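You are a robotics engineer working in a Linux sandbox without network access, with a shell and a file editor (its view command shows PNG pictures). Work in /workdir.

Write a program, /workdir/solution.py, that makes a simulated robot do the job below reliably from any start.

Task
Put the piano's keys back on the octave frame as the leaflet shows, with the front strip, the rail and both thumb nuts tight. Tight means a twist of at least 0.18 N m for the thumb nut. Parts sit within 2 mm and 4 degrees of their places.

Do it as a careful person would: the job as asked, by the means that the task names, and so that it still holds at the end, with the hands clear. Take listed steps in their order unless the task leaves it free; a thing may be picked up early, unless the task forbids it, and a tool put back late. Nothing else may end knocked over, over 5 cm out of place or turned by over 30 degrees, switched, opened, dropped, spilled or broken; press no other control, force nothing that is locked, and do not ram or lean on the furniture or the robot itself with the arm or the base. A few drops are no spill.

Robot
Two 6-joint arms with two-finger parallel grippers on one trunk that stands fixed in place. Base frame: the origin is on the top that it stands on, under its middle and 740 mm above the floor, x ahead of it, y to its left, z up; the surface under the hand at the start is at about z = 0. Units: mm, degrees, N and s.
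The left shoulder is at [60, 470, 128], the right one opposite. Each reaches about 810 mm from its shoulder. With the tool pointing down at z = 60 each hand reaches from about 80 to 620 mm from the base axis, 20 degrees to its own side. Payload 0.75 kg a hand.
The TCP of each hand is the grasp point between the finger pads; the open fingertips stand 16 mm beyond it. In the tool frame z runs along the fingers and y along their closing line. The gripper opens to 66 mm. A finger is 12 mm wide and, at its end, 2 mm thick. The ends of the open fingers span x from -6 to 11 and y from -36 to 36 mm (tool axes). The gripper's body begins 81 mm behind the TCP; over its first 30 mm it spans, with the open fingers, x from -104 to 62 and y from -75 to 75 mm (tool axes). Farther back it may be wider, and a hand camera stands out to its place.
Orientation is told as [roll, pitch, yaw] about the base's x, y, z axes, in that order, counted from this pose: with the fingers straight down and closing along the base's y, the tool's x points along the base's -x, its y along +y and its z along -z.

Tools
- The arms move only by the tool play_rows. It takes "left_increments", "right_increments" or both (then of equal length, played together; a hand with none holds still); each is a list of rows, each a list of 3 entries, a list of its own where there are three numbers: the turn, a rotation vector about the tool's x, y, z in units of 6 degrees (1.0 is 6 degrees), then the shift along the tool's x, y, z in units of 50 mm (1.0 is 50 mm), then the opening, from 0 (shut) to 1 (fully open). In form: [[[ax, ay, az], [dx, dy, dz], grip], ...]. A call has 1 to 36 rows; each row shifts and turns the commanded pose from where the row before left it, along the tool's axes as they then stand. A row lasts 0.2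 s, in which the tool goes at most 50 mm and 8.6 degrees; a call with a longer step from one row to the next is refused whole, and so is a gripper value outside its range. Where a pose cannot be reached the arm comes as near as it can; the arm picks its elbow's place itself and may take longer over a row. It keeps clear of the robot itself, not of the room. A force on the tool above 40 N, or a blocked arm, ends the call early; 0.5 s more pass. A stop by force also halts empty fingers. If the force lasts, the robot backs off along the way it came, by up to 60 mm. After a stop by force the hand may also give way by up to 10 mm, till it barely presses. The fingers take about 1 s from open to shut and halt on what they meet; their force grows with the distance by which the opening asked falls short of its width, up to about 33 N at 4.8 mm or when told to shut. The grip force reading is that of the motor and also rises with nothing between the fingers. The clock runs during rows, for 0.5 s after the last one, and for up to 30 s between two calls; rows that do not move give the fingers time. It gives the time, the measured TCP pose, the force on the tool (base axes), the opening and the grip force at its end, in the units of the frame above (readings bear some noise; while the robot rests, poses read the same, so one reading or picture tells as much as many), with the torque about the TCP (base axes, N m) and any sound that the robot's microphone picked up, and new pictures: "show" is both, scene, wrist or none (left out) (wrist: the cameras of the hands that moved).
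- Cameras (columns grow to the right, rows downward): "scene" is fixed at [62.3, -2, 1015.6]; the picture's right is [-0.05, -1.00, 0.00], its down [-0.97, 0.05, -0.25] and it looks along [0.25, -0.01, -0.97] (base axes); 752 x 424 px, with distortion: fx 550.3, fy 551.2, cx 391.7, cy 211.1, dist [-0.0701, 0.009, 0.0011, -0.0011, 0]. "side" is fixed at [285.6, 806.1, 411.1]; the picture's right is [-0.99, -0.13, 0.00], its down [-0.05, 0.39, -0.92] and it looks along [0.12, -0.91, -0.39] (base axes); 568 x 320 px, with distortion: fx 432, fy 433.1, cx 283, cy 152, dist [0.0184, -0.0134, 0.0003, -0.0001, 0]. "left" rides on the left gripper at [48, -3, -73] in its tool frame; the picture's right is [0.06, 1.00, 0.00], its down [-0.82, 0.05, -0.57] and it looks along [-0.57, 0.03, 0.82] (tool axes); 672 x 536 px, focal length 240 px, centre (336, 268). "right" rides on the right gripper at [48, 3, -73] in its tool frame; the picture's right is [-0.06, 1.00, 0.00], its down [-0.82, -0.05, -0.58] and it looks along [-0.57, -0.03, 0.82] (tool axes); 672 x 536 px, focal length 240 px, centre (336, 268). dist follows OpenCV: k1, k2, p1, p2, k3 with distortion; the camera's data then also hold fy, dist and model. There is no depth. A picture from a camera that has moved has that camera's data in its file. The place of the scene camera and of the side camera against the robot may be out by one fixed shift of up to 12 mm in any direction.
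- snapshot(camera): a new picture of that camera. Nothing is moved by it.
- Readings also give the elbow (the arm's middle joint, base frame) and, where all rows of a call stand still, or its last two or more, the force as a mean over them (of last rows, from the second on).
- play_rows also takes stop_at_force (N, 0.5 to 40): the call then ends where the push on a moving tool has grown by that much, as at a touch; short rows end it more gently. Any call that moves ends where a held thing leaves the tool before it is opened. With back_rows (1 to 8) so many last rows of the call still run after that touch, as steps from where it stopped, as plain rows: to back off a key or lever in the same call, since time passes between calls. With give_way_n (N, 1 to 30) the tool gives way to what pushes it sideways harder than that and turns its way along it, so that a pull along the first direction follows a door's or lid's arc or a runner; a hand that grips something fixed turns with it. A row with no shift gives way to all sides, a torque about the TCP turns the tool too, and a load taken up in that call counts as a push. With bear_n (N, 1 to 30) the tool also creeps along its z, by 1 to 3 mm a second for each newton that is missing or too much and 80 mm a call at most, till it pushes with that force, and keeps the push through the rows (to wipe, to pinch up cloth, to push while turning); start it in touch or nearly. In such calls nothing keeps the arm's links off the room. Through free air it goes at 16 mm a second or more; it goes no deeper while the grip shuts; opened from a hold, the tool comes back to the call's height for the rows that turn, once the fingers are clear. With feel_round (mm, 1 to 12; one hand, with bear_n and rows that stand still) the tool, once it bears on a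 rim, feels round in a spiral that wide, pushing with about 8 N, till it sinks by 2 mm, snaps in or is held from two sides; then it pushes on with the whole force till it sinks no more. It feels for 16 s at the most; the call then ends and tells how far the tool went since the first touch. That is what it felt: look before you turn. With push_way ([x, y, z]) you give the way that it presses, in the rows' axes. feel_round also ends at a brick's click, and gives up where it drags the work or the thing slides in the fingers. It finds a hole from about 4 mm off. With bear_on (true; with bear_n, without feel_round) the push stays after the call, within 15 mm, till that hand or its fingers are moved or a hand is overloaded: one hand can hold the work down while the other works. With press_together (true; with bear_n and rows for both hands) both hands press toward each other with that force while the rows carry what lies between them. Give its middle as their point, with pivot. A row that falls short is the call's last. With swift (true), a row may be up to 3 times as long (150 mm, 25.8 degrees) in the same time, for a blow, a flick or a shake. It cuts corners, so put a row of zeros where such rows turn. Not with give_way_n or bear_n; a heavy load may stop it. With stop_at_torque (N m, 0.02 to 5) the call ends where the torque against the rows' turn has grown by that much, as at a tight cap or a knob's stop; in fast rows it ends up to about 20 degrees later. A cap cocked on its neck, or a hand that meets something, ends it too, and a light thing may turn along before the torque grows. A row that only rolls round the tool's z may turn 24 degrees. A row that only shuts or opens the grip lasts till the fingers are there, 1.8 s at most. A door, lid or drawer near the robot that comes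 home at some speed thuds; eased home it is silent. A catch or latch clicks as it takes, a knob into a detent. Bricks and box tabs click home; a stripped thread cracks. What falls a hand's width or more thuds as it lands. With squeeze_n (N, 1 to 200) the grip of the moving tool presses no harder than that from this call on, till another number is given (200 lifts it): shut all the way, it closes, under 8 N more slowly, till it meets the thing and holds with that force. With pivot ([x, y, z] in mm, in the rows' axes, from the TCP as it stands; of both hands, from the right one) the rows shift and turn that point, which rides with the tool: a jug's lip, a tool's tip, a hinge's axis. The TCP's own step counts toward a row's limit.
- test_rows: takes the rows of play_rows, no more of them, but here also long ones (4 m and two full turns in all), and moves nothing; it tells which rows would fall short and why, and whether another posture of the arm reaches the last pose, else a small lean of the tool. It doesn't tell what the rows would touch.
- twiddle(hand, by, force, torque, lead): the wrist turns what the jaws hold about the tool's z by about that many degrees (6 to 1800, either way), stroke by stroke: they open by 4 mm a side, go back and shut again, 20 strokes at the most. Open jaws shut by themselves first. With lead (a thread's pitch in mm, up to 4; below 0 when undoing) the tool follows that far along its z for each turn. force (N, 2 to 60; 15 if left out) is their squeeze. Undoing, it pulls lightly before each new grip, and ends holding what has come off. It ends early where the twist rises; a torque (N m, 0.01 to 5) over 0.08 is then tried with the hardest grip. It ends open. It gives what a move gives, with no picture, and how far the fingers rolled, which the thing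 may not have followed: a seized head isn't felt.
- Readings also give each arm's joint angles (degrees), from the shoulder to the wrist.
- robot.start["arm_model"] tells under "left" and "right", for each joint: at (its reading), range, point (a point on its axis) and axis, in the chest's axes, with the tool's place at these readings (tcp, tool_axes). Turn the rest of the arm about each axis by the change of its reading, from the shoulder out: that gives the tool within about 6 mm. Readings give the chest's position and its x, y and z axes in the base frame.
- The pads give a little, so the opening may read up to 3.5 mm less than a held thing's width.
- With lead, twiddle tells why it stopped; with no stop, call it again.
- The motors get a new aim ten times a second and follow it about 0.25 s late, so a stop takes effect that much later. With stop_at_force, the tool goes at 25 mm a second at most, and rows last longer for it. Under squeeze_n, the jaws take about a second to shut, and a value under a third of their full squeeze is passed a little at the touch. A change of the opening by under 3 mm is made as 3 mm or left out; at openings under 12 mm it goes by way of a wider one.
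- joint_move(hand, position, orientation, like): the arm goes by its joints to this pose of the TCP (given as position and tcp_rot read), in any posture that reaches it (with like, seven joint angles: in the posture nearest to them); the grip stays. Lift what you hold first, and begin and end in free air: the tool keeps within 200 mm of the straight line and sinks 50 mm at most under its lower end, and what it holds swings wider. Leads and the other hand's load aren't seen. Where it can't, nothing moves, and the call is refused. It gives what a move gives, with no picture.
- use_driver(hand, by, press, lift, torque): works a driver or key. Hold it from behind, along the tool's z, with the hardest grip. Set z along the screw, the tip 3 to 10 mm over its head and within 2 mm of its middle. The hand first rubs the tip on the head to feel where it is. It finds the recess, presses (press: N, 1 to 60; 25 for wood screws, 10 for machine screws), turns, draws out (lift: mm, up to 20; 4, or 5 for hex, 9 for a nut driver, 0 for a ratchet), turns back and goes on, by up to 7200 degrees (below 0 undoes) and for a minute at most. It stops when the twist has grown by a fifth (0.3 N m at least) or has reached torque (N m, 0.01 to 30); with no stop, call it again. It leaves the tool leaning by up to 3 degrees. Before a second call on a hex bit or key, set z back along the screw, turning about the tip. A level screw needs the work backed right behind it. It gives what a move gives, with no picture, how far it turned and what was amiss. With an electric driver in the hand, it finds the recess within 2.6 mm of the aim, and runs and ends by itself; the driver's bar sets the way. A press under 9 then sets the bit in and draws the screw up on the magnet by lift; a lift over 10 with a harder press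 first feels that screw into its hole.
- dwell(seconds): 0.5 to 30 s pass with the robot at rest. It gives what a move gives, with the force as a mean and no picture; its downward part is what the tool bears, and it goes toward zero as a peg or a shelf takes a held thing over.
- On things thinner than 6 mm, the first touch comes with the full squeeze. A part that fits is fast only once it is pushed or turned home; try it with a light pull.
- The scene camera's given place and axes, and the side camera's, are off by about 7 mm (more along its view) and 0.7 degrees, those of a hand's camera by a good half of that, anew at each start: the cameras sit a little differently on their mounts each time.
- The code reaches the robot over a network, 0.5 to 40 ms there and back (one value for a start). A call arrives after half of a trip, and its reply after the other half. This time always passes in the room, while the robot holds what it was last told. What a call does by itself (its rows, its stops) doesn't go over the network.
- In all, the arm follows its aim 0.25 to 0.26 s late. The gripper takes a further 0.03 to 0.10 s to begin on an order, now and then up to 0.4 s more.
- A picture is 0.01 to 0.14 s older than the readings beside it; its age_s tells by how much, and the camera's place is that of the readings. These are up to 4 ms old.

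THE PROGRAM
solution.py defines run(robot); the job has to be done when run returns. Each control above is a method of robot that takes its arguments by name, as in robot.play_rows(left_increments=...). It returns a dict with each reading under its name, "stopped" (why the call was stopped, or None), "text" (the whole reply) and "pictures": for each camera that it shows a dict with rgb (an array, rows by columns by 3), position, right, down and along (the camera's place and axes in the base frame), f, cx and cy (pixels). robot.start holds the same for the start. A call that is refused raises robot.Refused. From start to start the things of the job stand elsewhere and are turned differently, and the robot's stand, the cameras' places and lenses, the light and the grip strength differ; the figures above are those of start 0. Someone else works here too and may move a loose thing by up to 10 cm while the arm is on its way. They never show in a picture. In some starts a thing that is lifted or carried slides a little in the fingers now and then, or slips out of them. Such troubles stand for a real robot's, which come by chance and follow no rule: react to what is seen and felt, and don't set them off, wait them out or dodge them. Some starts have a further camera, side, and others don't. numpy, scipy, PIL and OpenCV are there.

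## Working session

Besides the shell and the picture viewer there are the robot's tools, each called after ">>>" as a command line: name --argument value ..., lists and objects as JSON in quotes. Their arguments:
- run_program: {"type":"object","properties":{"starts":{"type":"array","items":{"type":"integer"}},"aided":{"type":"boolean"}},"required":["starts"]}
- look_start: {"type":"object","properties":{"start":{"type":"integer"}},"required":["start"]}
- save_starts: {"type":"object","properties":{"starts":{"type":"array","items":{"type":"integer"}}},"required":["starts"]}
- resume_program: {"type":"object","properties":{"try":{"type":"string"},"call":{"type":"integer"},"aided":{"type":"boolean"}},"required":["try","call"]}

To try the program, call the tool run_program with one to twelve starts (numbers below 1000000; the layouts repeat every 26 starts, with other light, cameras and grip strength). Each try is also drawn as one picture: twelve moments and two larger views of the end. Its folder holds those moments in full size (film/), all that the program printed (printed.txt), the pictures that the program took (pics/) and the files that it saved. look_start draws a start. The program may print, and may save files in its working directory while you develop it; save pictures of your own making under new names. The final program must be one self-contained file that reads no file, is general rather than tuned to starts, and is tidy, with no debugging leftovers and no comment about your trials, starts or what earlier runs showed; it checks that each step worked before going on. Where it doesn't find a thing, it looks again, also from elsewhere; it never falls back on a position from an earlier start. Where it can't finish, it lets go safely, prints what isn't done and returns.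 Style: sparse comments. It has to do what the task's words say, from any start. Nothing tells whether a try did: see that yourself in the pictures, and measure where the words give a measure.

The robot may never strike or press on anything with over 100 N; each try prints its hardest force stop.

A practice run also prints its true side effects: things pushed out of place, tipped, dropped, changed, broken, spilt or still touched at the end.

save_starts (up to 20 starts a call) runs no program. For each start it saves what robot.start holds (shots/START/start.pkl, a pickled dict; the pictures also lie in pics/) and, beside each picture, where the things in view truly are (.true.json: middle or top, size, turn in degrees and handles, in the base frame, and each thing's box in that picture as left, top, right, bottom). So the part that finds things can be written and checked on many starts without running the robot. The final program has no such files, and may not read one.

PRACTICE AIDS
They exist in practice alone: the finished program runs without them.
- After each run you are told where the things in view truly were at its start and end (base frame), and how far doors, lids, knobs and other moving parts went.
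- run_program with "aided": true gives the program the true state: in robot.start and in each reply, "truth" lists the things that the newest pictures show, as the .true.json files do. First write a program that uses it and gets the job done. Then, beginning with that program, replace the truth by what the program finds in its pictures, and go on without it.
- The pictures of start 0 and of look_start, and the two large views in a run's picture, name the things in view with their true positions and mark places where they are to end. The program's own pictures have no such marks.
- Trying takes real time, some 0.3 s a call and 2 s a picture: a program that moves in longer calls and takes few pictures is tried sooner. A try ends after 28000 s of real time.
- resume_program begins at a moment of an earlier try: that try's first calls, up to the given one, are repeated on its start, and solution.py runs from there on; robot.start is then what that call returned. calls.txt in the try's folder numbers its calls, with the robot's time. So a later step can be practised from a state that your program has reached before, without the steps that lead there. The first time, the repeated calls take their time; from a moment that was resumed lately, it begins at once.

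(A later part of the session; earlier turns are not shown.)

```bash
cd /workdir; cat src/d_scene.py; cat src/e_search.py
```

```text
# ---------------------------------------------------------------- the model of the scene

# How far a part may be from where it is believed: shifts and turns in its carrier's axes.
LYING = 3, 3, 0.1, 0.05, 0.05, 2
GUESSED = 7, 7, 0.1, 0.05, 0.05, 2
OFFERED = 7, 7, 7, 4, 4, 4
STANDING = 0.3, 0.3, 0.01, 0.01, 0.01, 0.08
SEATED = 0.3, 0.3, 0.3, 0.2, 0.2, 0.15
HELD = 0.3, 0.2, 0.25, 0.3, 1.5, 0.2
JUST_TAKEN = 2, 0.6, 1.2, 0.7, 2, 0.5
SLID = 6, 1.5, 4, 2, 6, 1.5
JUST_SEATED = 0.7, 0.7, 3, 1.5, 1.5, 0.3
ON_STUD = 0.5, 0.5, 2, 0.3, 0.3, 0.1
NUDGED = 3, 3, 0.01, 0.01, 0.01, 1
ASKEW = 3, 3, 9, 4, 4, 2
GOOD_MATCH, POOR_MATCH = 0.6, 0.44
THIN = 0.4
OFFSET_SPREAD = np.array([1, 1, 1, 3, 3, 3.0])


class Scene:
    def __init__(self, arms):
        self.arms = arms
        self.frame = Part('frame', shift(x=300))
        self.mat, self.green = None, np.zeros((0, 3))
        self.parts = []
        self.empty_spots = []       # where the fingers shut on nothing
        self.enough = GOOD_MATCH    # the least match that counts
        # Covariance of both arms' joint offsets and of the whole layout's x, y and heading.
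        self.doubt = np.diag(np.r_[OFFSET_SPREAD, OFFSET_SPREAD, 100, 100, 30] ** 2)

    def note(self, *a):
        pass

    def missing(self, kind):
        kinds = WHITES if kind in WHITES else [kind]
        return sum(STOCK[k] for k in kinds) > sum(p.kind in kinds for p in self.parts)

    def on_mat(self, points, margin=0.0):
        if self.mat is None:
            return np.ones(len(points), bool)
        place, half = self.mat
        return (abs(apply(inv(place), points)[:, :2]) < half + margin).all(1)

    def cast(self, view, uv, things):
        """Depth, paint and thing (-1 for the ground) at these pixels."""
        eye, rays = view.T[:3, 3], view.rays(uv)
        fall = np.maximum(-rays[:, 2], 1e-3)
        mat = self.on_mat(eye + rays * ((eye[2] - MAT_TOP) / fall)[:, None])
        depth = (eye[2] - MAT_TOP * mat + 0.5) / fall
        paint, owner = np.where(mat, PAINT['mat'], PAINT['table']), np.full(len(uv), -1)
        for i, thing in enumerate(things):
            d, p = thing.shape.cast(thing.pose, eye, rays)
            nearer = d < depth
            depth[nearer], paint[nearer], owner[nearer] = d[nearer], p[nearer], i
        return depth, paint, owner

    def edges(self, view, things, others=()):
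        """Points on the things' edges that the picture should show, and how sharply."""
        poses = [thing.pose for thing in things]
        points = np.vstack([apply(T, t.shape.points) for t, T in zip(things, poses)])
        ways = np.vstack([t.shape.ways @ T[:3, :3].T for t, T in zip(things, poses)])
        owner = np.repeat(np.arange(len(things)), [len(t.shape.lots) for t in things])
        lots = np.concatenate([t.shape.lots for t in things])
        uv, normal, depth, scale, slope = view.outline(points, ways)
        k = np.flatnonzero((depth > 20) & view.shows(uv) & (scale > 0.2) & (lots < scale * 0.3))
        spots = uv[k] + np.array([0.3, -0.3, 1.7, -1.7])[:, None, None] * normal[k]
        met, paint, _ = (a.reshape(4, -1) for a in self.cast(view, spots.reshape(-1, 2), [*things, *others]))
        shown = ((abs(met[:2].min(0) - depth[k]) < 0.012 * depth[k])
                 & (paint[0] != paint[1]) & DISTINCT[paint[2], paint[3]])
        k, paint = k[shown], paint[:, shown]
        # An edge is blurred by a thin face beside it, and by what the nut's chamfer mirrors.
        sharpness = np.select([(paint[:2] != paint[2:]).any(0), (paint == PAINT['brass']).any(0)], [THIN, 0.62], 1)
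        return points[k], slope[k], owner[k], sharpness, (uv[k], normal[k], paint[2], paint[3])

    def things_for(self, view):
        return [self.frame] + [p for p in self.parts if p.carrier in (None, self.frame, view.arm)]

    def drift(self, arm):
        """The offsets change as the arm moves. Returns where they are in the covariance."""
        own = slice(0, 6) if arm is self.arms[0] else slice(6, 12)
        moved, keep = inv(arm.last_seen) @ arm.pose, np.ones(15)
        noise = 0.001 + (norm(moved[:3, 3]) + 3 * norm(angles(moved))) / 3e3
        keep[own] = np.sqrt(1 - noise / (noise + OFFSET_SPREAD ** 2))
        self.doubt *= np.outer(keep, keep)
        self.doubt[own, own] += np.diag((1 - keep[own] ** 2) * OFFSET_SPREAD ** 2)
        arm.offset = arm.offset * keep[own]
        arm.last_seen = arm.pose
        return own

    def fit(self, view, free=None, things=None, frame_shift=(0, 0, 0), rough=True, learn=True):
        """Moves the arm's offsets and the things until their edges lie on the picture's. Those in
        free may move by as much as it gives. Returns how well each thing in sight matches, 0 to 1."""
        arm, frame, free = view.arm, self.frame, free or {}
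        things = things or self.things_for(view)
        own = self.drift(arm)
        usual = {None: LYING, frame: SEATED, arm: HELD}
        spreads = [free.get(t, STANDING if t is frame else usual[t.carrier]) for t in things]
        doubt = block_diag(self.doubt, np.diag(np.ravel(spreads) ** 2))
        prior, x = inv(doubt), np.zeros(len(doubt))
        offsets, centre = [a.offset for a in self.arms], frame.centre
        places = {thing: thing.place for thing in things + self.parts}
        blocks = {thing: slice(15 + 6 * i, 21 + 6 * i) for i, thing in enumerate(things)}
        pivots = {t: TIP if t.carrier is arm else apply(t.place, t.shape.centre) for t in things}
        standing = np.array([thing.carrier is not arm for thing in things])

        def assume(x):
            for a, offset, change in zip(self.arms, offsets, (x[:6], x[6:12])):
                a.offset = offset + change
            layout = nudged(np.eye(4), np.r_[x[12:14], 0, 0, 0, x[14]], centre)
            for thing, place in places.items():
                if thing in blocks:
                    place = nudged(place, x[blocks[thing]], pivots[thing])
                thing.place = place if thing.carrier else layout @ place
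            view.T = arm.pose @ arm.mount
            return layout

        def linearised():
            assume(x)
            points, slope, owner, sharpness, edges = self.edges(view, things)
            tool, joints = arm.forward(arm.q + arm.offset)
            J = np.zeros((len(points), len(x)))
            J[:, own] = -twist_columns(slope, points, tool[:3, 3]) @ joints * standing[owner, None]
            J[:, 12:15] = twist_columns(slope, points, centre)[:, [0, 1, 5]] * standing[owner, None]
            crosswise = np.zeros(len(points), bool)
            for i, thing in enumerate(things):
                k = owner == i
                crosswise[k] = np.greater(*abs(slope[k] @ thing.pose[:3, :3]).T[[0, 1]])
                T = thing.carrier.pose if thing.carrier else np.eye(4)
                J[k, blocks[thing]] = twist_columns(slope[k] @ T[:3, :3], apply(inv(T), points[k]), pivots[thing])
                if thing.carrier is frame:
                    J[k, blocks[frame]] = twist_columns(slope[k], points[k], frame.centre)
            return J, owner, crosswise, sharpness, edges

        x[[15, 16, 20]] = frame_shift
        for thing in [None] * rough + [thing for thing in free if thing is not frame]:
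            J, owner, *_, edges = linearised()
            k = np.flatnonzero(owner == things.index(thing) if thing else standing[owner])
            k, block = k[::len(k) // 400 + 1], blocks.get(thing, slice(0, 21))
            if len(k) > 10:
                x[block] += view.rough_step(*(e[k] for e in edges), J[k, block], doubt[block, block])
        for reach in (6, 4, 2.5, 2):
            J, owner, crosswise, sharpness, edges = linearised()
            if len(J) < 12:
                assume(0 * x)
                return {}
            found, clarity = view.find_edges(*edges, reach)
            step, information, miss = solve_edges(J * sharpness[:, None], found * sharpness, clarity, prior, x, reach)
            x += step
        match, thin = {}, sharpness == THIN
        good, weight = miss < np.where(thin, 0.7, 1), TELLING[edges[2], edges[3]] * np.where(thin, 0.4, 1)
        for i, thing in enumerate(things):
            its = np.array([t is thing or (t.carrier is thing and t not in free) for t in things])[owner] * weight
            if its.sum() >= 6:
                slack = 10 if thing is frame else 4 if thing.carrier is arm else 1
                ways = (0.2 + (good @ (its * k) + slack) / (its @ k + slack) for k in (crosswise, ~crosswise))
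                match[thing] = min(good @ its / its.sum(), *ways)
        weight *= standing[owner]
        if good @ weight < 0.55 * weight.sum():
            x[:15] = 0
            match = {thing: share for thing, share in match.items() if thing.carrier is arm}
        elif learn:
            self.doubt = inv(information)[:15, :15]
        for thing in things:
            if match.get(thing, 0) < self.enough or (thing.carrier is frame and thing not in free):
                x[blocks[thing]] = 0
        x[17:20] = 0
        layout = assume(x)
        self.green = apply(layout, self.green)
        self.mat = self.mat and (layout @ self.mat[0], self.mat[1])
        return match


# ---------------------------------------------------------------- finding things

CELL = 2.5
STOCK = {**dict.fromkeys(WHITES, 1), 'black': 5, 'nut': 2, 'rail': 1, 'strip': 1}


def level_grid(centre, half, z):
    y, x = np.mgrid[-half:half + 1, -half:half + 1] * CELL
    return np.dstack([x + centre[0], y + centre[1], z + 0 * x])


def resting(shape, roll=0.0):
    """The pose in which a shape lies on z = 0, its middle over the origin."""
    T = turn(x=roll) @ pose(-shape.centre)
    return shift(z=-min(apply(T, shape.points)[:, 2].min(), apply(T, [0, 0, 0])[2])) @ T


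def top_faces(solids):
    """The two main paints that these (shape, pose) show from above: name, mask and heights on a grid."""
    half = int(max(norm(apply(T, shape.points)[:, :2], axis=1).max() for shape, T in solids) / CELL) + 5
    eye = np.array([0, 0, 1e5])
    rays = (level_grid((0, 0), half, 0).reshape(-1, 3) - eye) / 1e5
    depths, paints = np.array([shape.cast(T, eye, rays) for shape, T in solids]).transpose(1, 0, 2)
    heights = (1e5 - depths.min(0)).reshape(2 * half + 1, -1).clip(0)
    paints = np.where(heights > 0, paints[depths.argmin(0), np.arange(len(rays))].reshape(heights.shape), -1)
    areas = np.bincount(paints[paints >= 0].astype(int))
    return [(list(PAINTS)[p], (paints == p).astype(np.float32), heights)
            for p in np.argsort(-areas)[:2] if areas[p] > 0.12 * areas.max()]


def proposals(view, solids, ground, headings, count, radius=340):
    """Poses, best first, at which the top faces of these (shape, pose) show."""
    centre, layers = view.T[:2, 3] + view.T[:2, 2] * radius / 4, []
    for name, inside, heights in top_faces(solids):
        half = len(inside) // 2
        ring = cv2.dilate(inside, np.ones((9, 9))) - cv2.dilate(inside, np.ones((3, 3)))
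        grid = level_grid(centre, int(radius / CELL), ground + np.median(heights[inside > 0]))
        layers.append((view.likeness(grid, name), inside / inside.sum() - 0.8 * ring / ring.sum()))
    scores = []
    for angle in headings:
        M = cv2.getRotationMatrix2D((half, half), -angle, 1)
        maps = [cv2.filter2D(likeness, -1, cv2.warpAffine(kernel, M, kernel.shape),
                             borderType=cv2.BORDER_CONSTANT) for likeness, kernel in layers]
        scores.append(np.prod(np.maximum(maps, 0), 0) ** (1 / len(maps)))
    best, which = np.max(scores, 0), np.argmax(scores, 0)
    grid = level_grid(centre, int(radius / CELL), ground)
    for _ in range(count):
        at = np.unravel_index(best.argmax(), best.shape)
        if best[at] < 0.38:
            return
        T = pose(grid[at]) @ turn(z=headings[which[at]])
        yield T.copy()
        best[(abs(apply(inv(T), grid)[..., :2]) < [half * CELL / 2, 11]).all(2)] = 0


def note_misfits(view, T):
    """How unlike each white key the one at this pose looks: by its dot, and by where its head sits."""
    across = np.linspace(-20, 20, 41)
    x, y = np.meshgrid(np.linspace(-157, -139, 7), across)
    head = view.likeness(apply(T, np.dstack([x, y, 19.8 + 0 * x])), 'white').mean(1)
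    middle = across[np.convolve(head, np.hanning(31), 'same').argmax()]
    x, y = np.mgrid[-5:5:7j, -5:5:7j]
    white = np.median(view.colours(apply(T, np.dstack([x - 148, y + middle, 19.8 + 0 * x])))[0], (0, 1))
    r, a = np.mgrid[2:7:6j, 0:6.1:20j]
    dot, shown = view.colours(apply(T, np.dstack([DOT_X + r * np.cos(a), middle + r * np.sin(a), 19.8 + 0 * r])))
    if not shown.all() or T[2, 2] < 0.8:
        return np.zeros(len(WHITES))
    tints = np.vstack([dot.mean((0, 1)) - white, COLOURS[[PAINT[n] for n in WHITES]] - COLOURS[PAINT['white']]])
    tints = np.c_[tints - tints.mean(1, keepdims=True), 0.3 * tints.mean(1)]
    tints /= norm(tints, axis=1, keepdims=True) + 1e-6
    misfits = (norm(tints[1:] - tints[0], axis=1) / 0.15) ** 2 + ((middle - np.array([*HEAD_Y.values()])) / 2) ** 2
    return np.minimum(misfits - misfits.min(), 20) * (200 / norm(view.T[:3, 3] - apply(T, [DOT_X, 0, 0]))) ** 3


def name_keys(scene, view):
    """Shares out the free notes among the loose white keys."""
    keys = [p for p in scene.parts if p.kind in WHITES and p.carrier is None]
    free = [i for i, note in enumerate(WHITES) if all(p.kind != note for p in scene.parts if p.carrier)]
    for key in keys:
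        others = [thing for thing in scene.things_for(view) if thing is not key]
        key.misfits = 0.8 * key.misfits + note_misfits(view.without(others), key.pose)
    if keys:
        for i, k in zip(*linear_sum_assignment([key.misfits[free] for key in keys])):
            keys[i].kind = WHITES[free[k]]


def find_frame(scene, view):
    frame = scene.frame
    seated = [p for p in scene.parts if p.carrier is frame]
    solids = [(frame.shape, np.eye(4))] + [(p.shape, p.place) for p in seated]
    for T in proposals(view, solids, 0, np.arange(-60, 61, 3), 3):
        moved = np.r_[T[:2, 3] - frame.pose[:2, 3], heading(T) - heading(frame.pose)]
        match = scene.fit(view, {frame: (5, 5, 0.01, 0.01, 0.01, 2)}, [frame] + seated, moved, rough=False)
        if match.get(frame, 0) > scene.enough:
            return True
    return False


def find_mat(scene, view):
    """Widens the mat's rectangle to the green that this picture shows."""
    grid = level_grid(view.T[:2, 3], 160, MAT_TOP)
    green = cv2.blur(view.likeness(grid, 'mat'), (3, 3)) > 0.5
    green = cv2.morphologyEx(green.astype(np.uint8), cv2.MORPH_OPEN, np.ones((5, 5)))
    scene.green = np.vstack([scene.green, grid[green > 0]])
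    if len(scene.green) > 500:
        centre, size, angle = cv2.minAreaRect(scene.green[:, :2].astype(np.float32))
        quarter = round(angle / 90)
        scene.mat = shift(*centre) @ turn(z=angle - 90 * quarter), np.roll(size, quarter) / 2


def find_parts(scene, view, radius=340):
    """Adds the missing parts that this picture shows."""
    for model in ('D', 'black', 'nut', 'rail', 'strip'):
        shape = SHAPES[model]
        rest = resting(shape)
        headings = np.arange(0, {'nut': 1, 'rail': 180, 'strip': 180}.get(model, 360), 4)
        if not scene.missing(model):
            continue
        for T in proposals(view.without(scene.things_for(view)), [(shape, rest)], MAT_TOP, headings, 9, radius):
            if not scene.on_mat(T[None, :3, 3] + [80, 0, 0], 110)[0]:
                continue
            if not scene.on_mat(T[None, :3, 3], 5)[0]:
                eye = view.T[:3, 3]
                T[:3, 3] += (T[:3, 3] - eye) * MAT_TOP / (eye[2] - MAT_TOP - shape.high[2])
                T[2, 3] = 0
            part = Part(model, T @ rest)
            if confirmed(scene, view, part) and sum(norm(part.centre - p) < 15 for p in scene.empty_spots) < 2:
                scene.parts.append(part)
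            if not scene.missing(model):
                break
    name_keys(scene, view)


def in_sight(view, part):
    """Whether most of the part shows, and the ends that tell where it is."""
    shape = part.shape
    along = np.linspace(-0.53, 0.53, 24)[:, None] * (shape.high - shape.low) * [1, 0, 0]
    spine = apply(part.pose, shape.centre + along) + [0, 0, 0.8 * shape.centre[2]]
    shown = view.shows(view.project(spine)[0])
    return shown.mean() > 0.7 and shown[[0, -1]].sum() > (part.kind in ('rail', 'strip'))


def painted(view, part):
    """How well the part's top faces show their paints, where they do so worst."""
    middle, shares = np.r_[part.centre[:2], 0], []
    for name, inside, heights in top_faces([(part.shape, pose(-middle) @ part.pose)]):
        points = level_grid(middle, len(inside) // 2, heights)[cv2.erode(inside, np.ones((3, 3))) > 0]
        points = points[view.shows(view.project(points)[0])]
        if len(points) < 4:
            return 0
        along = points @ part.pose[:3, 0]
        likeness = view.likeness(points[None, along.argsort()], name)[0]
        shares += [piece.mean() for piece in np.array_split(likeness, int(np.ptp(along) / 40) + 1) if len(piece)]
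    return min(shares)


def confirmed(scene, view, part):
    """Fits a proposed part. Returns whether its edges and its colours are there."""
    things = scene.things_for(view)
    rest = view.without(things)
    for _ in range(2 if part.kind in WHITES else 1):
        if not in_sight(rest, part):
            return False
        if part.kind in WHITES:
            misfits = note_misfits(view, part.pose)
            if not misfits.any():
                return False
            part.kind = WHITES[misfits.argmin()]
        share = scene.fit(view, {part: GUESSED}, things + [part], rough=False, learn=False).get(part, 0)
    colours = painted(rest, part)
    if part.kind in (*WHITES, 'black'):
        share = max(share, min(share + 0.2, (share + colours) / 2 - 0.03))
    return in_sight(rest, part) and share > scene.enough and colours > scene.enough - 0.2


def forget_gone(scene, view):
    """Drops the loose parts that should show well and do not."""
    for part in [p for p in scene.parts if p.carrier is None and norm(p.centre[:2] - view.T[:2, 3]) < 220]:
        rest = view.without([thing for thing in scene.things_for(view) if thing is not part])
        if in_sight(rest, part) and painted(rest, part) < 0.2:
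            scene.parts.remove(part)


def gain_in(scene, view):
    """A function of a further part: how many of this picture's pixels it covers, shows in, and newly explains."""
    uv = np.mgrid[:view.size[0]:2, :view.size[1]:2].reshape(2, -1).T
    uv = uv[view.shows(uv)]
    depth, paint, _ = scene.cast(view, uv, scene.things_for(view))
    colours, rays = view.log[uv[:, 1], uv[:, 0]], view.rays(uv)
    before = resemblance(colours, paint)

    def gain(part):
        outline = view.project(apply(part.pose, part.shape.points[::9]))[0]
        k = np.flatnonzero(((uv > outline.min(0) - 3) & (uv < outline.max(0) + 3)).all(1))
        met, paint = part.shape.cast(part.pose, view.T[:3, 3], rays[k])
        front = met < depth[k]
        after = resemblance(colours[k[front]], paint[front])
        return np.array([front.sum(), after.sum(), (after - before[k[front]]).sum()])

    return gain


def settle(scene, views, part):
    """Fits a part that may lie anyhow to several pictures at once. Returns how well it matches."""
    place, centre, x = part.place, part.centre, np.zeros(6)
    axes = np.kron(np.eye(2), place[:3, :3])
    prior = axes / np.square([6, 6, 6, 15, *[15 if part.kind == 'nut' else 4] * 2]) @ axes.T
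    for reach in (8, 6, 5, 4, 2.5, 2):
        rows = []
        for view in views:
            points, slope, _, sharpness, edges = scene.edges(view, [part], scene.things_for(view))
            if len(points) > 10:
                found, clarity = view.find_edges(*edges, reach)
                rows.append((twist_columns(slope, points, centre + x[:3]) * sharpness[:, None], found * sharpness,
                             clarity, TELLING[edges[2], edges[3]] * sharpness))
        if not rows:
            return 0
        J, found, clarity, weight = map(np.concatenate, zip(*rows))
        step, _, miss = solve_edges(J, found, clarity, prior, x, reach)
        x += step
        part.place = nudged(place, x, centre)
    return (miss < 1) @ weight / weight.sum()


def find_fallen(scene, views, kind):
    """The best guess at a part that may lie on its side, upside down or on other things, or None."""
    shape, view, seeds = SHAPES[kind], views[0], []
    gains, rest = [gain_in(scene, v) for v in views], view.without(scene.things_for(view))
    for roll, ground in itertools.product(range(0, 360, 45), (0, 12, 22, 32, 44, 56)):
        lying = resting(shape, roll)
        for T in proposals(rest if ground < 20 else view, [(shape, lying)], ground, np.arange(0, 360, 4), 6, 220):
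            if scene.on_mat(T[None, :3, 3] + [80, 0, 0], 110)[0]:
                seeds += [Part(kind, T @ turn(z=angle) @ lying) for angle in range(0, 360, 30 if kind == 'nut' else 180)]
    best, most = None, 0
    for part in sorted(seeds, key=lambda p: -sum(gain(p)[2] for gain in gains))[:16]:
        match = settle(scene, views, part)
        covered, shown, explained = sum(gain(part) for gain in gains)
        scene.note(part, match, covered, shown, explained)
        if (match * explained > most and min(match, shown / covered, explained / covered + 0.35) > scene.enough
                and any(in_sight(v, part) for v in views)):
            best, most = part, match * explained
    return best
```

```bash
cd /workdir; cat src/f_plan.py; cat src/g_job.py
```

```text
# ---------------------------------------------------------------- grips and plans

CARRY = 100.0       # how high a carried part's underside, or an empty hand's tips, travel
FINGER_BODY = np.array([(x, y, FINGER_TIP - h) for h in (0, 3, 6, 9, 13, 18, 26, 36)
                        for x in np.linspace(-0.4 * h, 10 + 0.17 * h, 4)
                        for y in np.linspace(0, 2 + 0.45 * h, 3)])

# Where a part is held: its width there, the place along it, and how deep the fingertips reach.
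HOLDS = {**{note: (13, -95, 12) for note in WHITES}, 'F': (13, -95, 7), 'black': (10, -80, 9),
         'strip': (12, -55, 7), 'rail': (28, -65, 9), 'nut': (28, -1, 13)}


def seats():
    """Name, kind and seat of each part, in the leaflet's order."""
    keys = [(f'key {note}', 'black' if '#' in note else note, shift(BACK_PINS_X, PIN_Y[note], FELT_TOP))
            for note in sorted(NOTES, key=len)]
    return keys + [('front strip', 'strip', shift(SLOT_X, 0, PLATE_TOP) @ turn(z=90)),
                   ('rail', 'rail', shift(STUD_X, 0, RAIL_TOP - SHAPES['rail'].high[2]) @ turn(z=90)),
                   ('left thumb nut', 'nut', shift(STUD_X, STUD_Y, RAIL_TOP) @ turn(z=180)),
                   ('right thumb nut', 'nut', shift(STUD_X, -STUD_Y, RAIL_TOP) @ turn(z=180))]


def alike(kind, T):
    """The poses at which a part looks as it does at T."""
    turns = {'strip': (0, 180), 'rail': (0, 180), 'nut': (0, 45, -45, 90, -90, 135, -135, 180)}
    return [T @ turn(z=angle) for angle in turns.get(kind, [0])]


def grips(kind, final):
    """Tool poses in the part's axes, best first. For its seat a key is held with the camera over its front."""
    _, middle, depth = HOLDS[kind]
    if kind in ('strip', 'rail'):
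        choices = itertools.product([0, 10, -10] + [25, 40, 55] * (not final), [0], range(-20, 11, 10))
    elif kind == 'nut':
        choices = [(0, 0, 0)]
    else:
        choices = itertools.product([0, -12, 12] + [-24, 24, 40] * (not final), [0] + [180] * (not final), [0])
    return [shift(middle + along, 0, SHAPES[kind].high[2] - depth) @ turn(z=flip) @ turn(y=lean) @ DOWN @ pose(-TIP)
            for along, flip, lean in sorted(choices, key=lambda c: (c[0] / 30) ** 2 + (c[2] / 15) ** 2 + c[2] / 99)]


def finger_room(scene, tool, gap, part):
    """How far the fingers stay from everything but this part."""
    points = apply(tool, np.vstack([(FINGER_BODY + [0, gap / 2, 0]) * [1, s, 1] for s in (-1, 1)]))
    solids = [(p.shape, p.pose) for p in (scene.frame, *scene.parts) if p is not part]
    return min(shape.distance(apply(inv(T), points)) for shape, T in solids + [(PINS, scene.frame.pose)])


def opening_for(scene, tool, part):
    """The opening that keeps the fingers clearest of the part and of its neighbours, and that clearance."""
    width = HOLDS[part.kind][0]
    room, gap = max((min(finger_room(scene, tool, width + 2 * spare, part), spare), width + 2 * spare)
                    for spare in (2, 3, 4, 6, 8))
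    return gap, room


def within_reach(arm, places, grip, margins):
    """The places at which the arm can work and from which it can lift, those with the least stretch first."""
    for place in sorted(places, key=lambda T: round(norm((T @ grip)[:2, 3] - arm.pivots[0, :2]) / 20)):
        if all(arm.reach(shift(z=z) @ place @ grip, margins) is not None for z in (max(CARRY - place[2, 3], 40), 0)):
            yield place


def carries(scene, part, source, goals, final, margins):
    """Arm, grip, source and goal with which one hand takes the part from the source to one of the goals."""
    arms = sorted(scene.arms, key=lambda arm: -arm.sign * (goals[0] @ shift(*part.shape.centre))[1, 3])
    for least in (4, 1):
        for grip, arm in itertools.product(grips(part.kind, final), arms):
            goal = next(within_reach(arm, goals, grip, margins), None)
            starts = within_reach(arm, alike(part.kind, source), grip, min(margins, 2))
            for start in starts if goal is not None else []:
                if opening_for(scene, start @ grip, part)[1] >= least:
                    return arm, grip, start, goal
    return None


def table_spots(scene, part):
    """Free places on the table along the mat's front edge, where both arms reach."""
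    mat, half = scene.mat
    across = apply(inv(mat), [mat[0, 3] - half[0], 0, 0])[1]
    others = [p for p in scene.parts if p is not part]
    for out, aside, angle in itertools.product((28, 68), (0, -30, 30), [0] if part.kind == 'nut' else [90, -90]):
        middle = apply(mat, [-half[0] - out - 8 * (part.kind == 'nut'), across + aside, 0])
        spot = shift(*middle[:2]) @ turn(z=heading(mat) + angle) @ shift(-HOLDS[part.kind][1])
        if all(p.shape.distance(apply(inv(p.pose) @ spot, part.shape.points[::9])) > 12 for p in others):
            yield spot


def plan(scene, parts, seat):
    """Part, arm, grip and where the part goes next: its seat, or a spot from which the other arm takes it."""
    for margins, part in itertools.product((3, 2, 1.4), parts):
        goals = alike(part.kind, scene.frame.pose @ seat)
        found = carries(scene, part, part.pose, goals, True, margins)
        final = found is not None
        for spot in table_spots(scene, part):
            if not found and carries(scene, part, spot, goals, True, margins):
                found = carries(scene, part, part.pose, [spot], False, margins)
        if found:
            arm, grip, part.place, goal = found
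            return part, arm, grip, goal, final
    raise Trouble('no arm can take it to its place')


# ---------------------------------------------------------------- the job

# Where the left hand looks from: x, y, z and pitch. The right hand's places mirror these.
LOOKOUTS = ((280, 130, 300, 0), (215, 270, 250, 0), (360, 260, 280, -14),
            (370, 110, 250, -18), (195, 80, 240, 0), (280, 380, 230, 0))
FINGER_LOOKOUTS = (70, 230, 150, 25), (40, 200, 120, 30), (60, 150, 110, 25)
PARKED = 220, 330, 200, 0
THREAD = 5.8     # how high over its seat a nut's thread takes
STROKE = 320
MOVED = 8, 8, 0.1, 0.05, 0.05, 4


# The strip and the rail go in with the end under the camera first.
TILTS = {'strip': 1.9, 'rail': 1.3}


def gates(kind):
    """Where a part meets something on its way down: x on the part, the height over its seat,
    the best x and y, and the leeway in x and y."""
    back_pin, front_pin, keys = BACK_PIN_TOP - FELT_TOP, FRONT_PIN_TOP - FELT_TOP, SHAPES['C'].high[2]
    slot, stud = BLOCK_TOP - PLATE_TOP, STUD_TOP - RAIL_TOP
    return np.array({
        'black': [(0, back_pin, 0, 0, 0.9, 0.8), (-130, keys, 0, 0, 9, 0.6), (-110, front_pin, 0, 0, 9, 0.8)],
        'white': [(0, back_pin, 0, 0, 0.9, 0.8), (-180, keys, 0, -1.2, 9, 1.7), (-165, front_pin, 0, -0.2, 9, 0.8)],
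        'strip': [(-103, slot, 3, 0, 2, 0.8), (103, slot, -0.8, 0, 1.1, 0.9)],
        'rail': [(-STUD_Y, stud + 12, 0, 0, 0.7, 0.7), (STUD_Y, stud + 12, 0, 0, 9, 0.7)],
        'nut': [(0, stud, 0, 0, 0.7, 0.7)]}['white' if kind in WHITES else kind], float)


class Job:
    def __init__(self, robot):
        self.robot = robot
        self.arms = [Arm(robot, side) for side in ('left', 'right')]
        self.scene = Scene(self.arms)
        self.frame = self.scene.frame
        self.busy = None

    # ---- moving

    def load(self, arm):
        return next((p for p in self.scene.parts if p.carrier is arm), None)

    def travel(self, arm, goal, **how):
        """Up, across and down. Near the trunk the hand does not turn."""
        if self.busy not in (None, arm):
            other, self.busy = self.busy, None
            self.go(other, PARKED)
        self.busy = arm
        load = self.load(arm)
        points = apply(load.place, load.shape.points) if load else TIP[None]
        ends = []
        for T in (arm.pose, goal):
            T = shift(z=max(CARRY - apply(T, points)[:, 2].min(), 0)) @ T
            ends.append([T] + [shift(x=200 - T[0, 3]) @ T] * bool(norm(T[:2, 3]) < 190))
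        way = [arm.drawn_in(T) for T in ends[0] + ends[1][::-1]] + [goal]
        arm.move(*[T for T, before in zip(way, [arm.pose] + way) if T is goal or norm(T - before) > 0.1], **how)

    def go(self, arm, lookout, **how):
        x, y, z, pitch = lookout
        self.travel(arm, arm.drawn_in(shift(x, arm.sign * y, z) @ turn(y=pitch) @ DOWN), **how)

    # ---- looking

    def view(self, arm):
        return View(arm, self.robot.snapshot(camera=arm.side)['pictures'][arm.side])

    def calibrate(self, arm):
        for lookout in FINGER_LOOKOUTS:
            self.go(arm, lookout, gap=FULL_GAP)
            if calibrate_mount(self.view(arm)):
                return

    def survey(self, arm, lookout):
        self.go(arm, lookout, gap=FULL_GAP)
        view = self.view(arm)
        match = self.scene.mat and self.scene.fit(view)
        if match and match.get(self.frame, 1) > self.scene.enough or find_frame(self.scene, view):
            find_mat(self.scene, view)
            forget_gone(self.scene, view)
            find_parts(self.scene, view)

    def prepare(self):
        self.busy = self.arms[1]
        for arm in self.arms:
            self.calibrate(arm)
            for lookout in LOOKOUTS[:3]:
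                self.survey(arm, lookout)

    def search_places(self):
        """Arms and lookouts: over where the busy hand is, then all round, then afresh from elsewhere."""
        x, y = self.busy.pose[:2, 3]
        yield self.busy, (max(x - 20, 180), self.busy.sign * y, 240, np.clip(10 - x / 20, -12, 0))
        for aside in 0, 35, -35:
            for (x, y, z, pitch), arm in itertools.product(LOOKOUTS[3:] + LOOKOUTS[:3], self.arms):
                yield arm, (x - aside, y + aside, z - abs(aside), pitch)
            self.scene.parts, self.scene.empty_spots = [p for p in self.scene.parts if p.carrier], []
            self.scene.enough = max(self.scene.enough - 0.08, POOR_MATCH)

    def locate(self, kind, seat):
        """The loose parts of this kind, the nearest to the seat first. One that is astray is looked for."""
        goal = apply(self.frame.pose @ seat, SHAPES[kind].centre)
        for looks, place in enumerate(self.search_places()):
            loose = [p for p in self.scene.parts if p.kind == kind and p.carrier is None]
            if loose and (looks > 4 or not self.scene.missing(kind)):
                return sorted(loose, key=lambda p: norm(p.centre - goal))
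            self.survey(*place)
        raise Lost('it is nowhere to be seen')

    def sight(self, arm, part, spreads):
        """Measures a loose part from close by."""
        view, scene = self.view(arm), self.scene
        alone = view.without([thing for thing in scene.things_for(view) if thing is not part])
        if all(scene.fit(v, {part: spreads}).get(part, 0) < scene.enough for v in (view, alone)):
            scene.parts.remove(part)
            find_parts(scene, view, 170)
            raise Trouble('it is not where it was')
        kind = part.kind
        name_keys(scene, view)
        if part.kind != kind:
            raise Trouble('it is another key')

    def watch(self, arm, part, spreads=HELD, with_frame=True):
        """Measures the held part. A poorer match will do while it is followed step by step."""
        view, scene = self.view(arm), self.scene
        match = scene.fit(view, {part: spreads}, rough=spreads is not HELD)
        held, frame, place = match.get(part, 0), match.get(self.frame, 0), part.place
        if held < 0.7 or frame < scene.enough:
            match = scene.fit(view, {part: SLID})
            if match.get(part, 0) < held + 0.05:
                part.place = place
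            held, frame = max(held, match.get(part, 0)), max(frame, match.get(self.frame, 0))
        least = scene.enough - 0.15 * (spreads is HELD)
        if held < least:
            raise Trouble('the held part is not as expected')
        if with_frame and frame < least:
            raise Trouble('the frame is not where it was')

    # ---- handling

    def straddle(self, arm, part, grip):
        """Brings the open fingers down round the part. Returns whether they got there."""
        gap, depth = opening_for(self.scene, part.pose @ grip, part)[0], HOLDS[part.kind][2]
        arm.move(*(shift(z=depth + z) @ part.pose @ grip for z in (30, 14)), gap=gap)
        self.sight(arm, part, LYING)
        arm.move(shift(z=depth + 14) @ part.pose @ grip, part.pose @ grip, step=12)
        for _ in range(4):
            self.sight(arm, part, LYING)
            tip = apply(arm.pose, TIP)
            miss = apply(part.pose @ grip, TIP) - tip
            if (abs(miss @ arm.pose[:3, :3]) < [3.5, 3, 2]).all():
                return True
            if miss[2] > 2:
                break
            arm.steer(tip, 0.8 * miss, 0, max(-miss[2], 0))
        return False

    def pick(self, arm, part, grip):
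        width = HOLDS[part.kind][0]
        self.travel(arm, shift(z=55) @ part.pose @ grip, gap=width + 16)
        self.sight(arm, part, MOVED)
        if not any(self.straddle(arm, part, grip) for _ in range(3)):
            raise Trouble('the fingers do not get round it')
        arm.set_fingers(0, squeeze_n=200)
        if not width - 4 < arm.gap < width + 2:
            self.scene.parts.remove(part)
            self.scene.empty_spots += [part.centre] * (arm.gap < 3)
            raise Trouble('the fingers missed it')
        if part.pose[2, 3] < MAT_TOP + 3:
            part.home = part.pose
        part.attach(arm)
        # The pads square the part up.
        across = part.place[:3, 1] * np.sign(part.place[1, 1])
        part.place = nudged(part.place, np.r_[0, 0, 0, np.degrees(np.cross(across, [0, 1, 0]))], TIP)
        part.place[1, 3] = 0

    def let_go(self, arm, part, carrier, place):
        arm.set_fingers(HOLDS[part.kind][0] + 7)
        part.carrier, part.place = carrier, place
        arm.move(shift(z=45) @ arm.pose, step=10)

    def put_down(self, arm, part, spot, careful=True):
        self.travel(arm, shift(z=30) @ spot @ inv(part.place))
        for spreads, height in (JUST_TAKEN, 8), (HELD, -0.5):
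            if careful:
                self.watch(arm, part, spreads, with_frame=False)
            arm.move(shift(z=height) @ spot @ inv(part.place), step=6, touching=height < 0)
        self.let_go(arm, part, None, shift(*(part.pose - spot)[:2, 3]) @ spot)

    def lower(self, arm, part, seat, bias):
        """Steers the part down through its gates. Returns whether it got through."""
        table = gates(part.kind)
        marks, levels, aims, leeway = table[:, :1] * [1, 0, 0], table[:, 1], table[:, 2:4] + bias, table[:, 4:]
        stance = pose(marks[0]) @ shift(*aims[0]) @ turn(y=-TILTS.get(part.kind, 0)) @ pose(-marks[0])

        def tool_at(height):
            return shift(z=height) @ self.frame.pose @ seat @ stance @ inv(part.place)

        def misses():
            off = apply(inv(self.frame.pose @ seat) @ part.pose, marks) - marks
            return off[:, 2], off[:, :2] - aims

        self.travel(arm, tool_at(levels[0] + 24))
        self.watch(arm, part, JUST_TAKEN)
        for _ in range(3):
            arm.move(tool_at(levels[0] + 24), tool_at(levels[0] + 9), step=12)
            self.watch(arm, part)
            if abs(misses()[1][0]).max() < 2.2:
                break
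        gap = HOLDS[part.kind][0] + 7
        floor = next(h for h in range(99) if finger_room(self.scene, tool_at(h), gap, part) > 0.4)
        if part.kind == 'nut':
            floor = THREAD
        strain, held = arm.strain, part.place
        for _ in range(25):
            heights, off = misses()
            clearance = heights - levels
            ahead = clearance > -2.5
            astray = ahead & (abs(off) > leeway).any(1)
            self.note(part, heights, off[[0, -1]].ravel(), arm.strain - strain, floor)
            if not ahead.any() or (heights[0] < floor + 0.7 and not astray.any()):
                arm.steer(part.centre, (0, 0), 0, max(heights[0] - floor, 0))
                return True
            if norm((arm.strain - strain) / [5, 5, 12]) > 1 or abs(angles(part.place @ inv(held))[1]) > 2.5:
                return False
            drop = min(4 + max(clearance[ahead].min() - 2, 0), heights[0] - floor,
                       (clearance - 2)[astray & (clearance > -1)].min(initial=99))
            drop = drop * (drop > 0.7)
            along = off[np.where(ahead, clearance, 99).argmin(), 0] * (0.7 if ahead[0] or part.kind == 'strip' else 0.2)
            across = off[:, 1] * np.where(ahead, 0.7, 0.2)
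            span = marks[-1, 0] - marks[0, 0]
            yaw = np.degrees((across[0] - across[-1]) / span) if span else 0
            aside = -(self.frame.pose @ seat)[:3, :2] @ [along, across[0]]
            arm.steer(apply(part.pose, marks[0]), aside, yaw, drop)
            self.watch(arm, part)
        return False

    def note(self, *a):
        pass

    def insert(self, arm, part, seat):
        for bias in (0, 0), (0, 0), (1.2, 0), (-1.2, 0), (0, 0.9), (0, -0.9):
            if self.lower(arm, part, seat, bias):
                return
        raise Trouble('it does not go down')

    def regrip(self, arm, nut, seat, squeeze):
        """Opens, winds the wrist back and shuts on the middle of the nut. Returns the nut's height over its seat."""
        arm.set_fingers(44)
        arm.roll(arm.sign * arm.command[5] - STROKE / 2)
        for _ in range(4):
            self.scene.fit(self.view(arm), {nut: ON_STUD, self.frame: NUDGED})
            off = nut.pose[:3, 3] - apply(arm.pose, [1.5, 0, 0])
            drop = arm.pose[2, 3] - (RAIL_TOP + FINGER_TIP + 4.5)
            self.note(nut, off[:2], drop, nut.place[2, 3] - seat[2, 3])
            if norm(off[:2]) < 1.8 and abs(drop) < 2.5:
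                break
            arm.steer(arm.pose[:3, 3], 0.8 * off, 0, drop * (abs(drop) > 1))
        arm.set_fingers(0, squeeze_n=squeeze)
        return nut.place[2, 3] - seat[2, 3]

    def tighten(self, arm, nut, seat):
        """Spins the nut down with a light grip, and twists it tight with the hardest."""
        nut.carrier, nut.place = self.frame, shift(z=THREAD) @ seat
        twists = [0.24, 0.22, 0.2, 0.19]
        for stroke in range(14):
            with contextlib.suppress(Trouble):
                if self.regrip(arm, nut, seat, 14) > THREAD - 1.5 and stroke > 3 or not twists:
                    break
                if arm.roll(STROKE, stop_at_torque=0.08) and self.regrip(arm, nut, seat, 200) < 2.5:
                    torque = twists.pop(0)
                    if all('torque' in arm.roll(angle, step=3, stop_at_torque=torque) for angle in (48, 30)):
                        return True
        return False

    def check(self, arm, part, seat):
        """A part that is not in its seat counts as loose again."""
        ends = gates(part.kind)[:, :1] * [1, 0, 0]
        for look, spreads in enumerate((JUST_SEATED, JUST_SEATED, ASKEW, ASKEW, JUST_SEATED)):
            part.place, least = seat, self.scene.enough if look < 4 else POOR_MATCH
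            match = self.scene.fit(self.view(arm), {part: spreads}).get(part, 0)
            off = apply(inv(seat) @ part.place, ends) - ends
            self.note(part, 'check', round(match, 2), off)
            if match > least and (off < [2.5, 3, 5]).all() and (off > [-2.5, -3, -8]).all():
                part.place = seat
                return
            if spreads is ASKEW and match > least:
                part.attach(None)
                break
            arm.move(arm.drawn_in(shift(-20, 0, 15) @ arm.pose))
        else:
            self.scene.parts.remove(part)
        raise Trouble('it is not in its seat')

    def advance(self, kind, seat):
        """Takes a part of this kind one step nearer to the seat. Returns whether it is there."""
        part, arm, grip, goal, final = plan(self.scene, self.locate(kind, seat), seat)
        self.pick(arm, part, grip)
        if not final:
            self.put_down(arm, part, goal)
            return False
        seat = min(alike(kind, seat), key=lambda T: norm(self.frame.pose @ T - goal))
        self.insert(arm, part, seat)
        if kind == 'nut' and not self.tighten(arm, part, seat):
            print('A thumb nut may not be tight.')
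        self.let_go(arm, part, self.frame, seat)
        self.check(arm, part, seat)
        return True

    def free_hand(self):
        """Lays down what the busy hand holds, and forgets what it has lost. Returns whether it laid anything down."""
        arm = self.busy
        part = self.load(arm)
        holds = part and arm.gap > HOLDS[part.kind][0] - 4
        if holds:
            spots = (T for spot in [part.home, *table_spots(self.scene, part)]
                     for T in within_reach(arm, alike(part.kind, spot), inv(part.place), 1))
            self.put_down(arm, part, next(spots, part.home), careful=False)
        elif part:
            self.scene.parts.remove(part)
        if arm.opening == 0:
            arm.set_fingers(arm.gap + 8)
        return holds

    def install(self, kind, seat):
        reason = 'too many tries'
        for attempt in range(12):
            self.scene.enough = np.clip(GOOD_MATCH - 0.05 * (attempt - 2), POOR_MATCH, GOOD_MATCH)
            try:
                if self.free_hand():
                    self.survey(self.busy, LOOKOUTS[0])
                if self.advance(kind, seat):
                    return
            except Lost:
                raise
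            except Trouble as trouble:
                reason = trouble
        raise Trouble(reason)


def run(robot):
    job, to_do = Job(robot), seats()
    try:
        job.prepare()
        while to_do:
            job.install(*to_do[0][1:])
            to_do.pop(0)
    except Trouble as trouble:
        print(f'Stopped at the {to_do[0][0]}: {trouble}. Not in place:', ', '.join(name for name, *_ in to_do))
    try:
        job.free_hand()
        job.go(job.busy, PARKED)
    except Trouble as trouble:
        print(f'The hands are not clear: {trouble}.')
```

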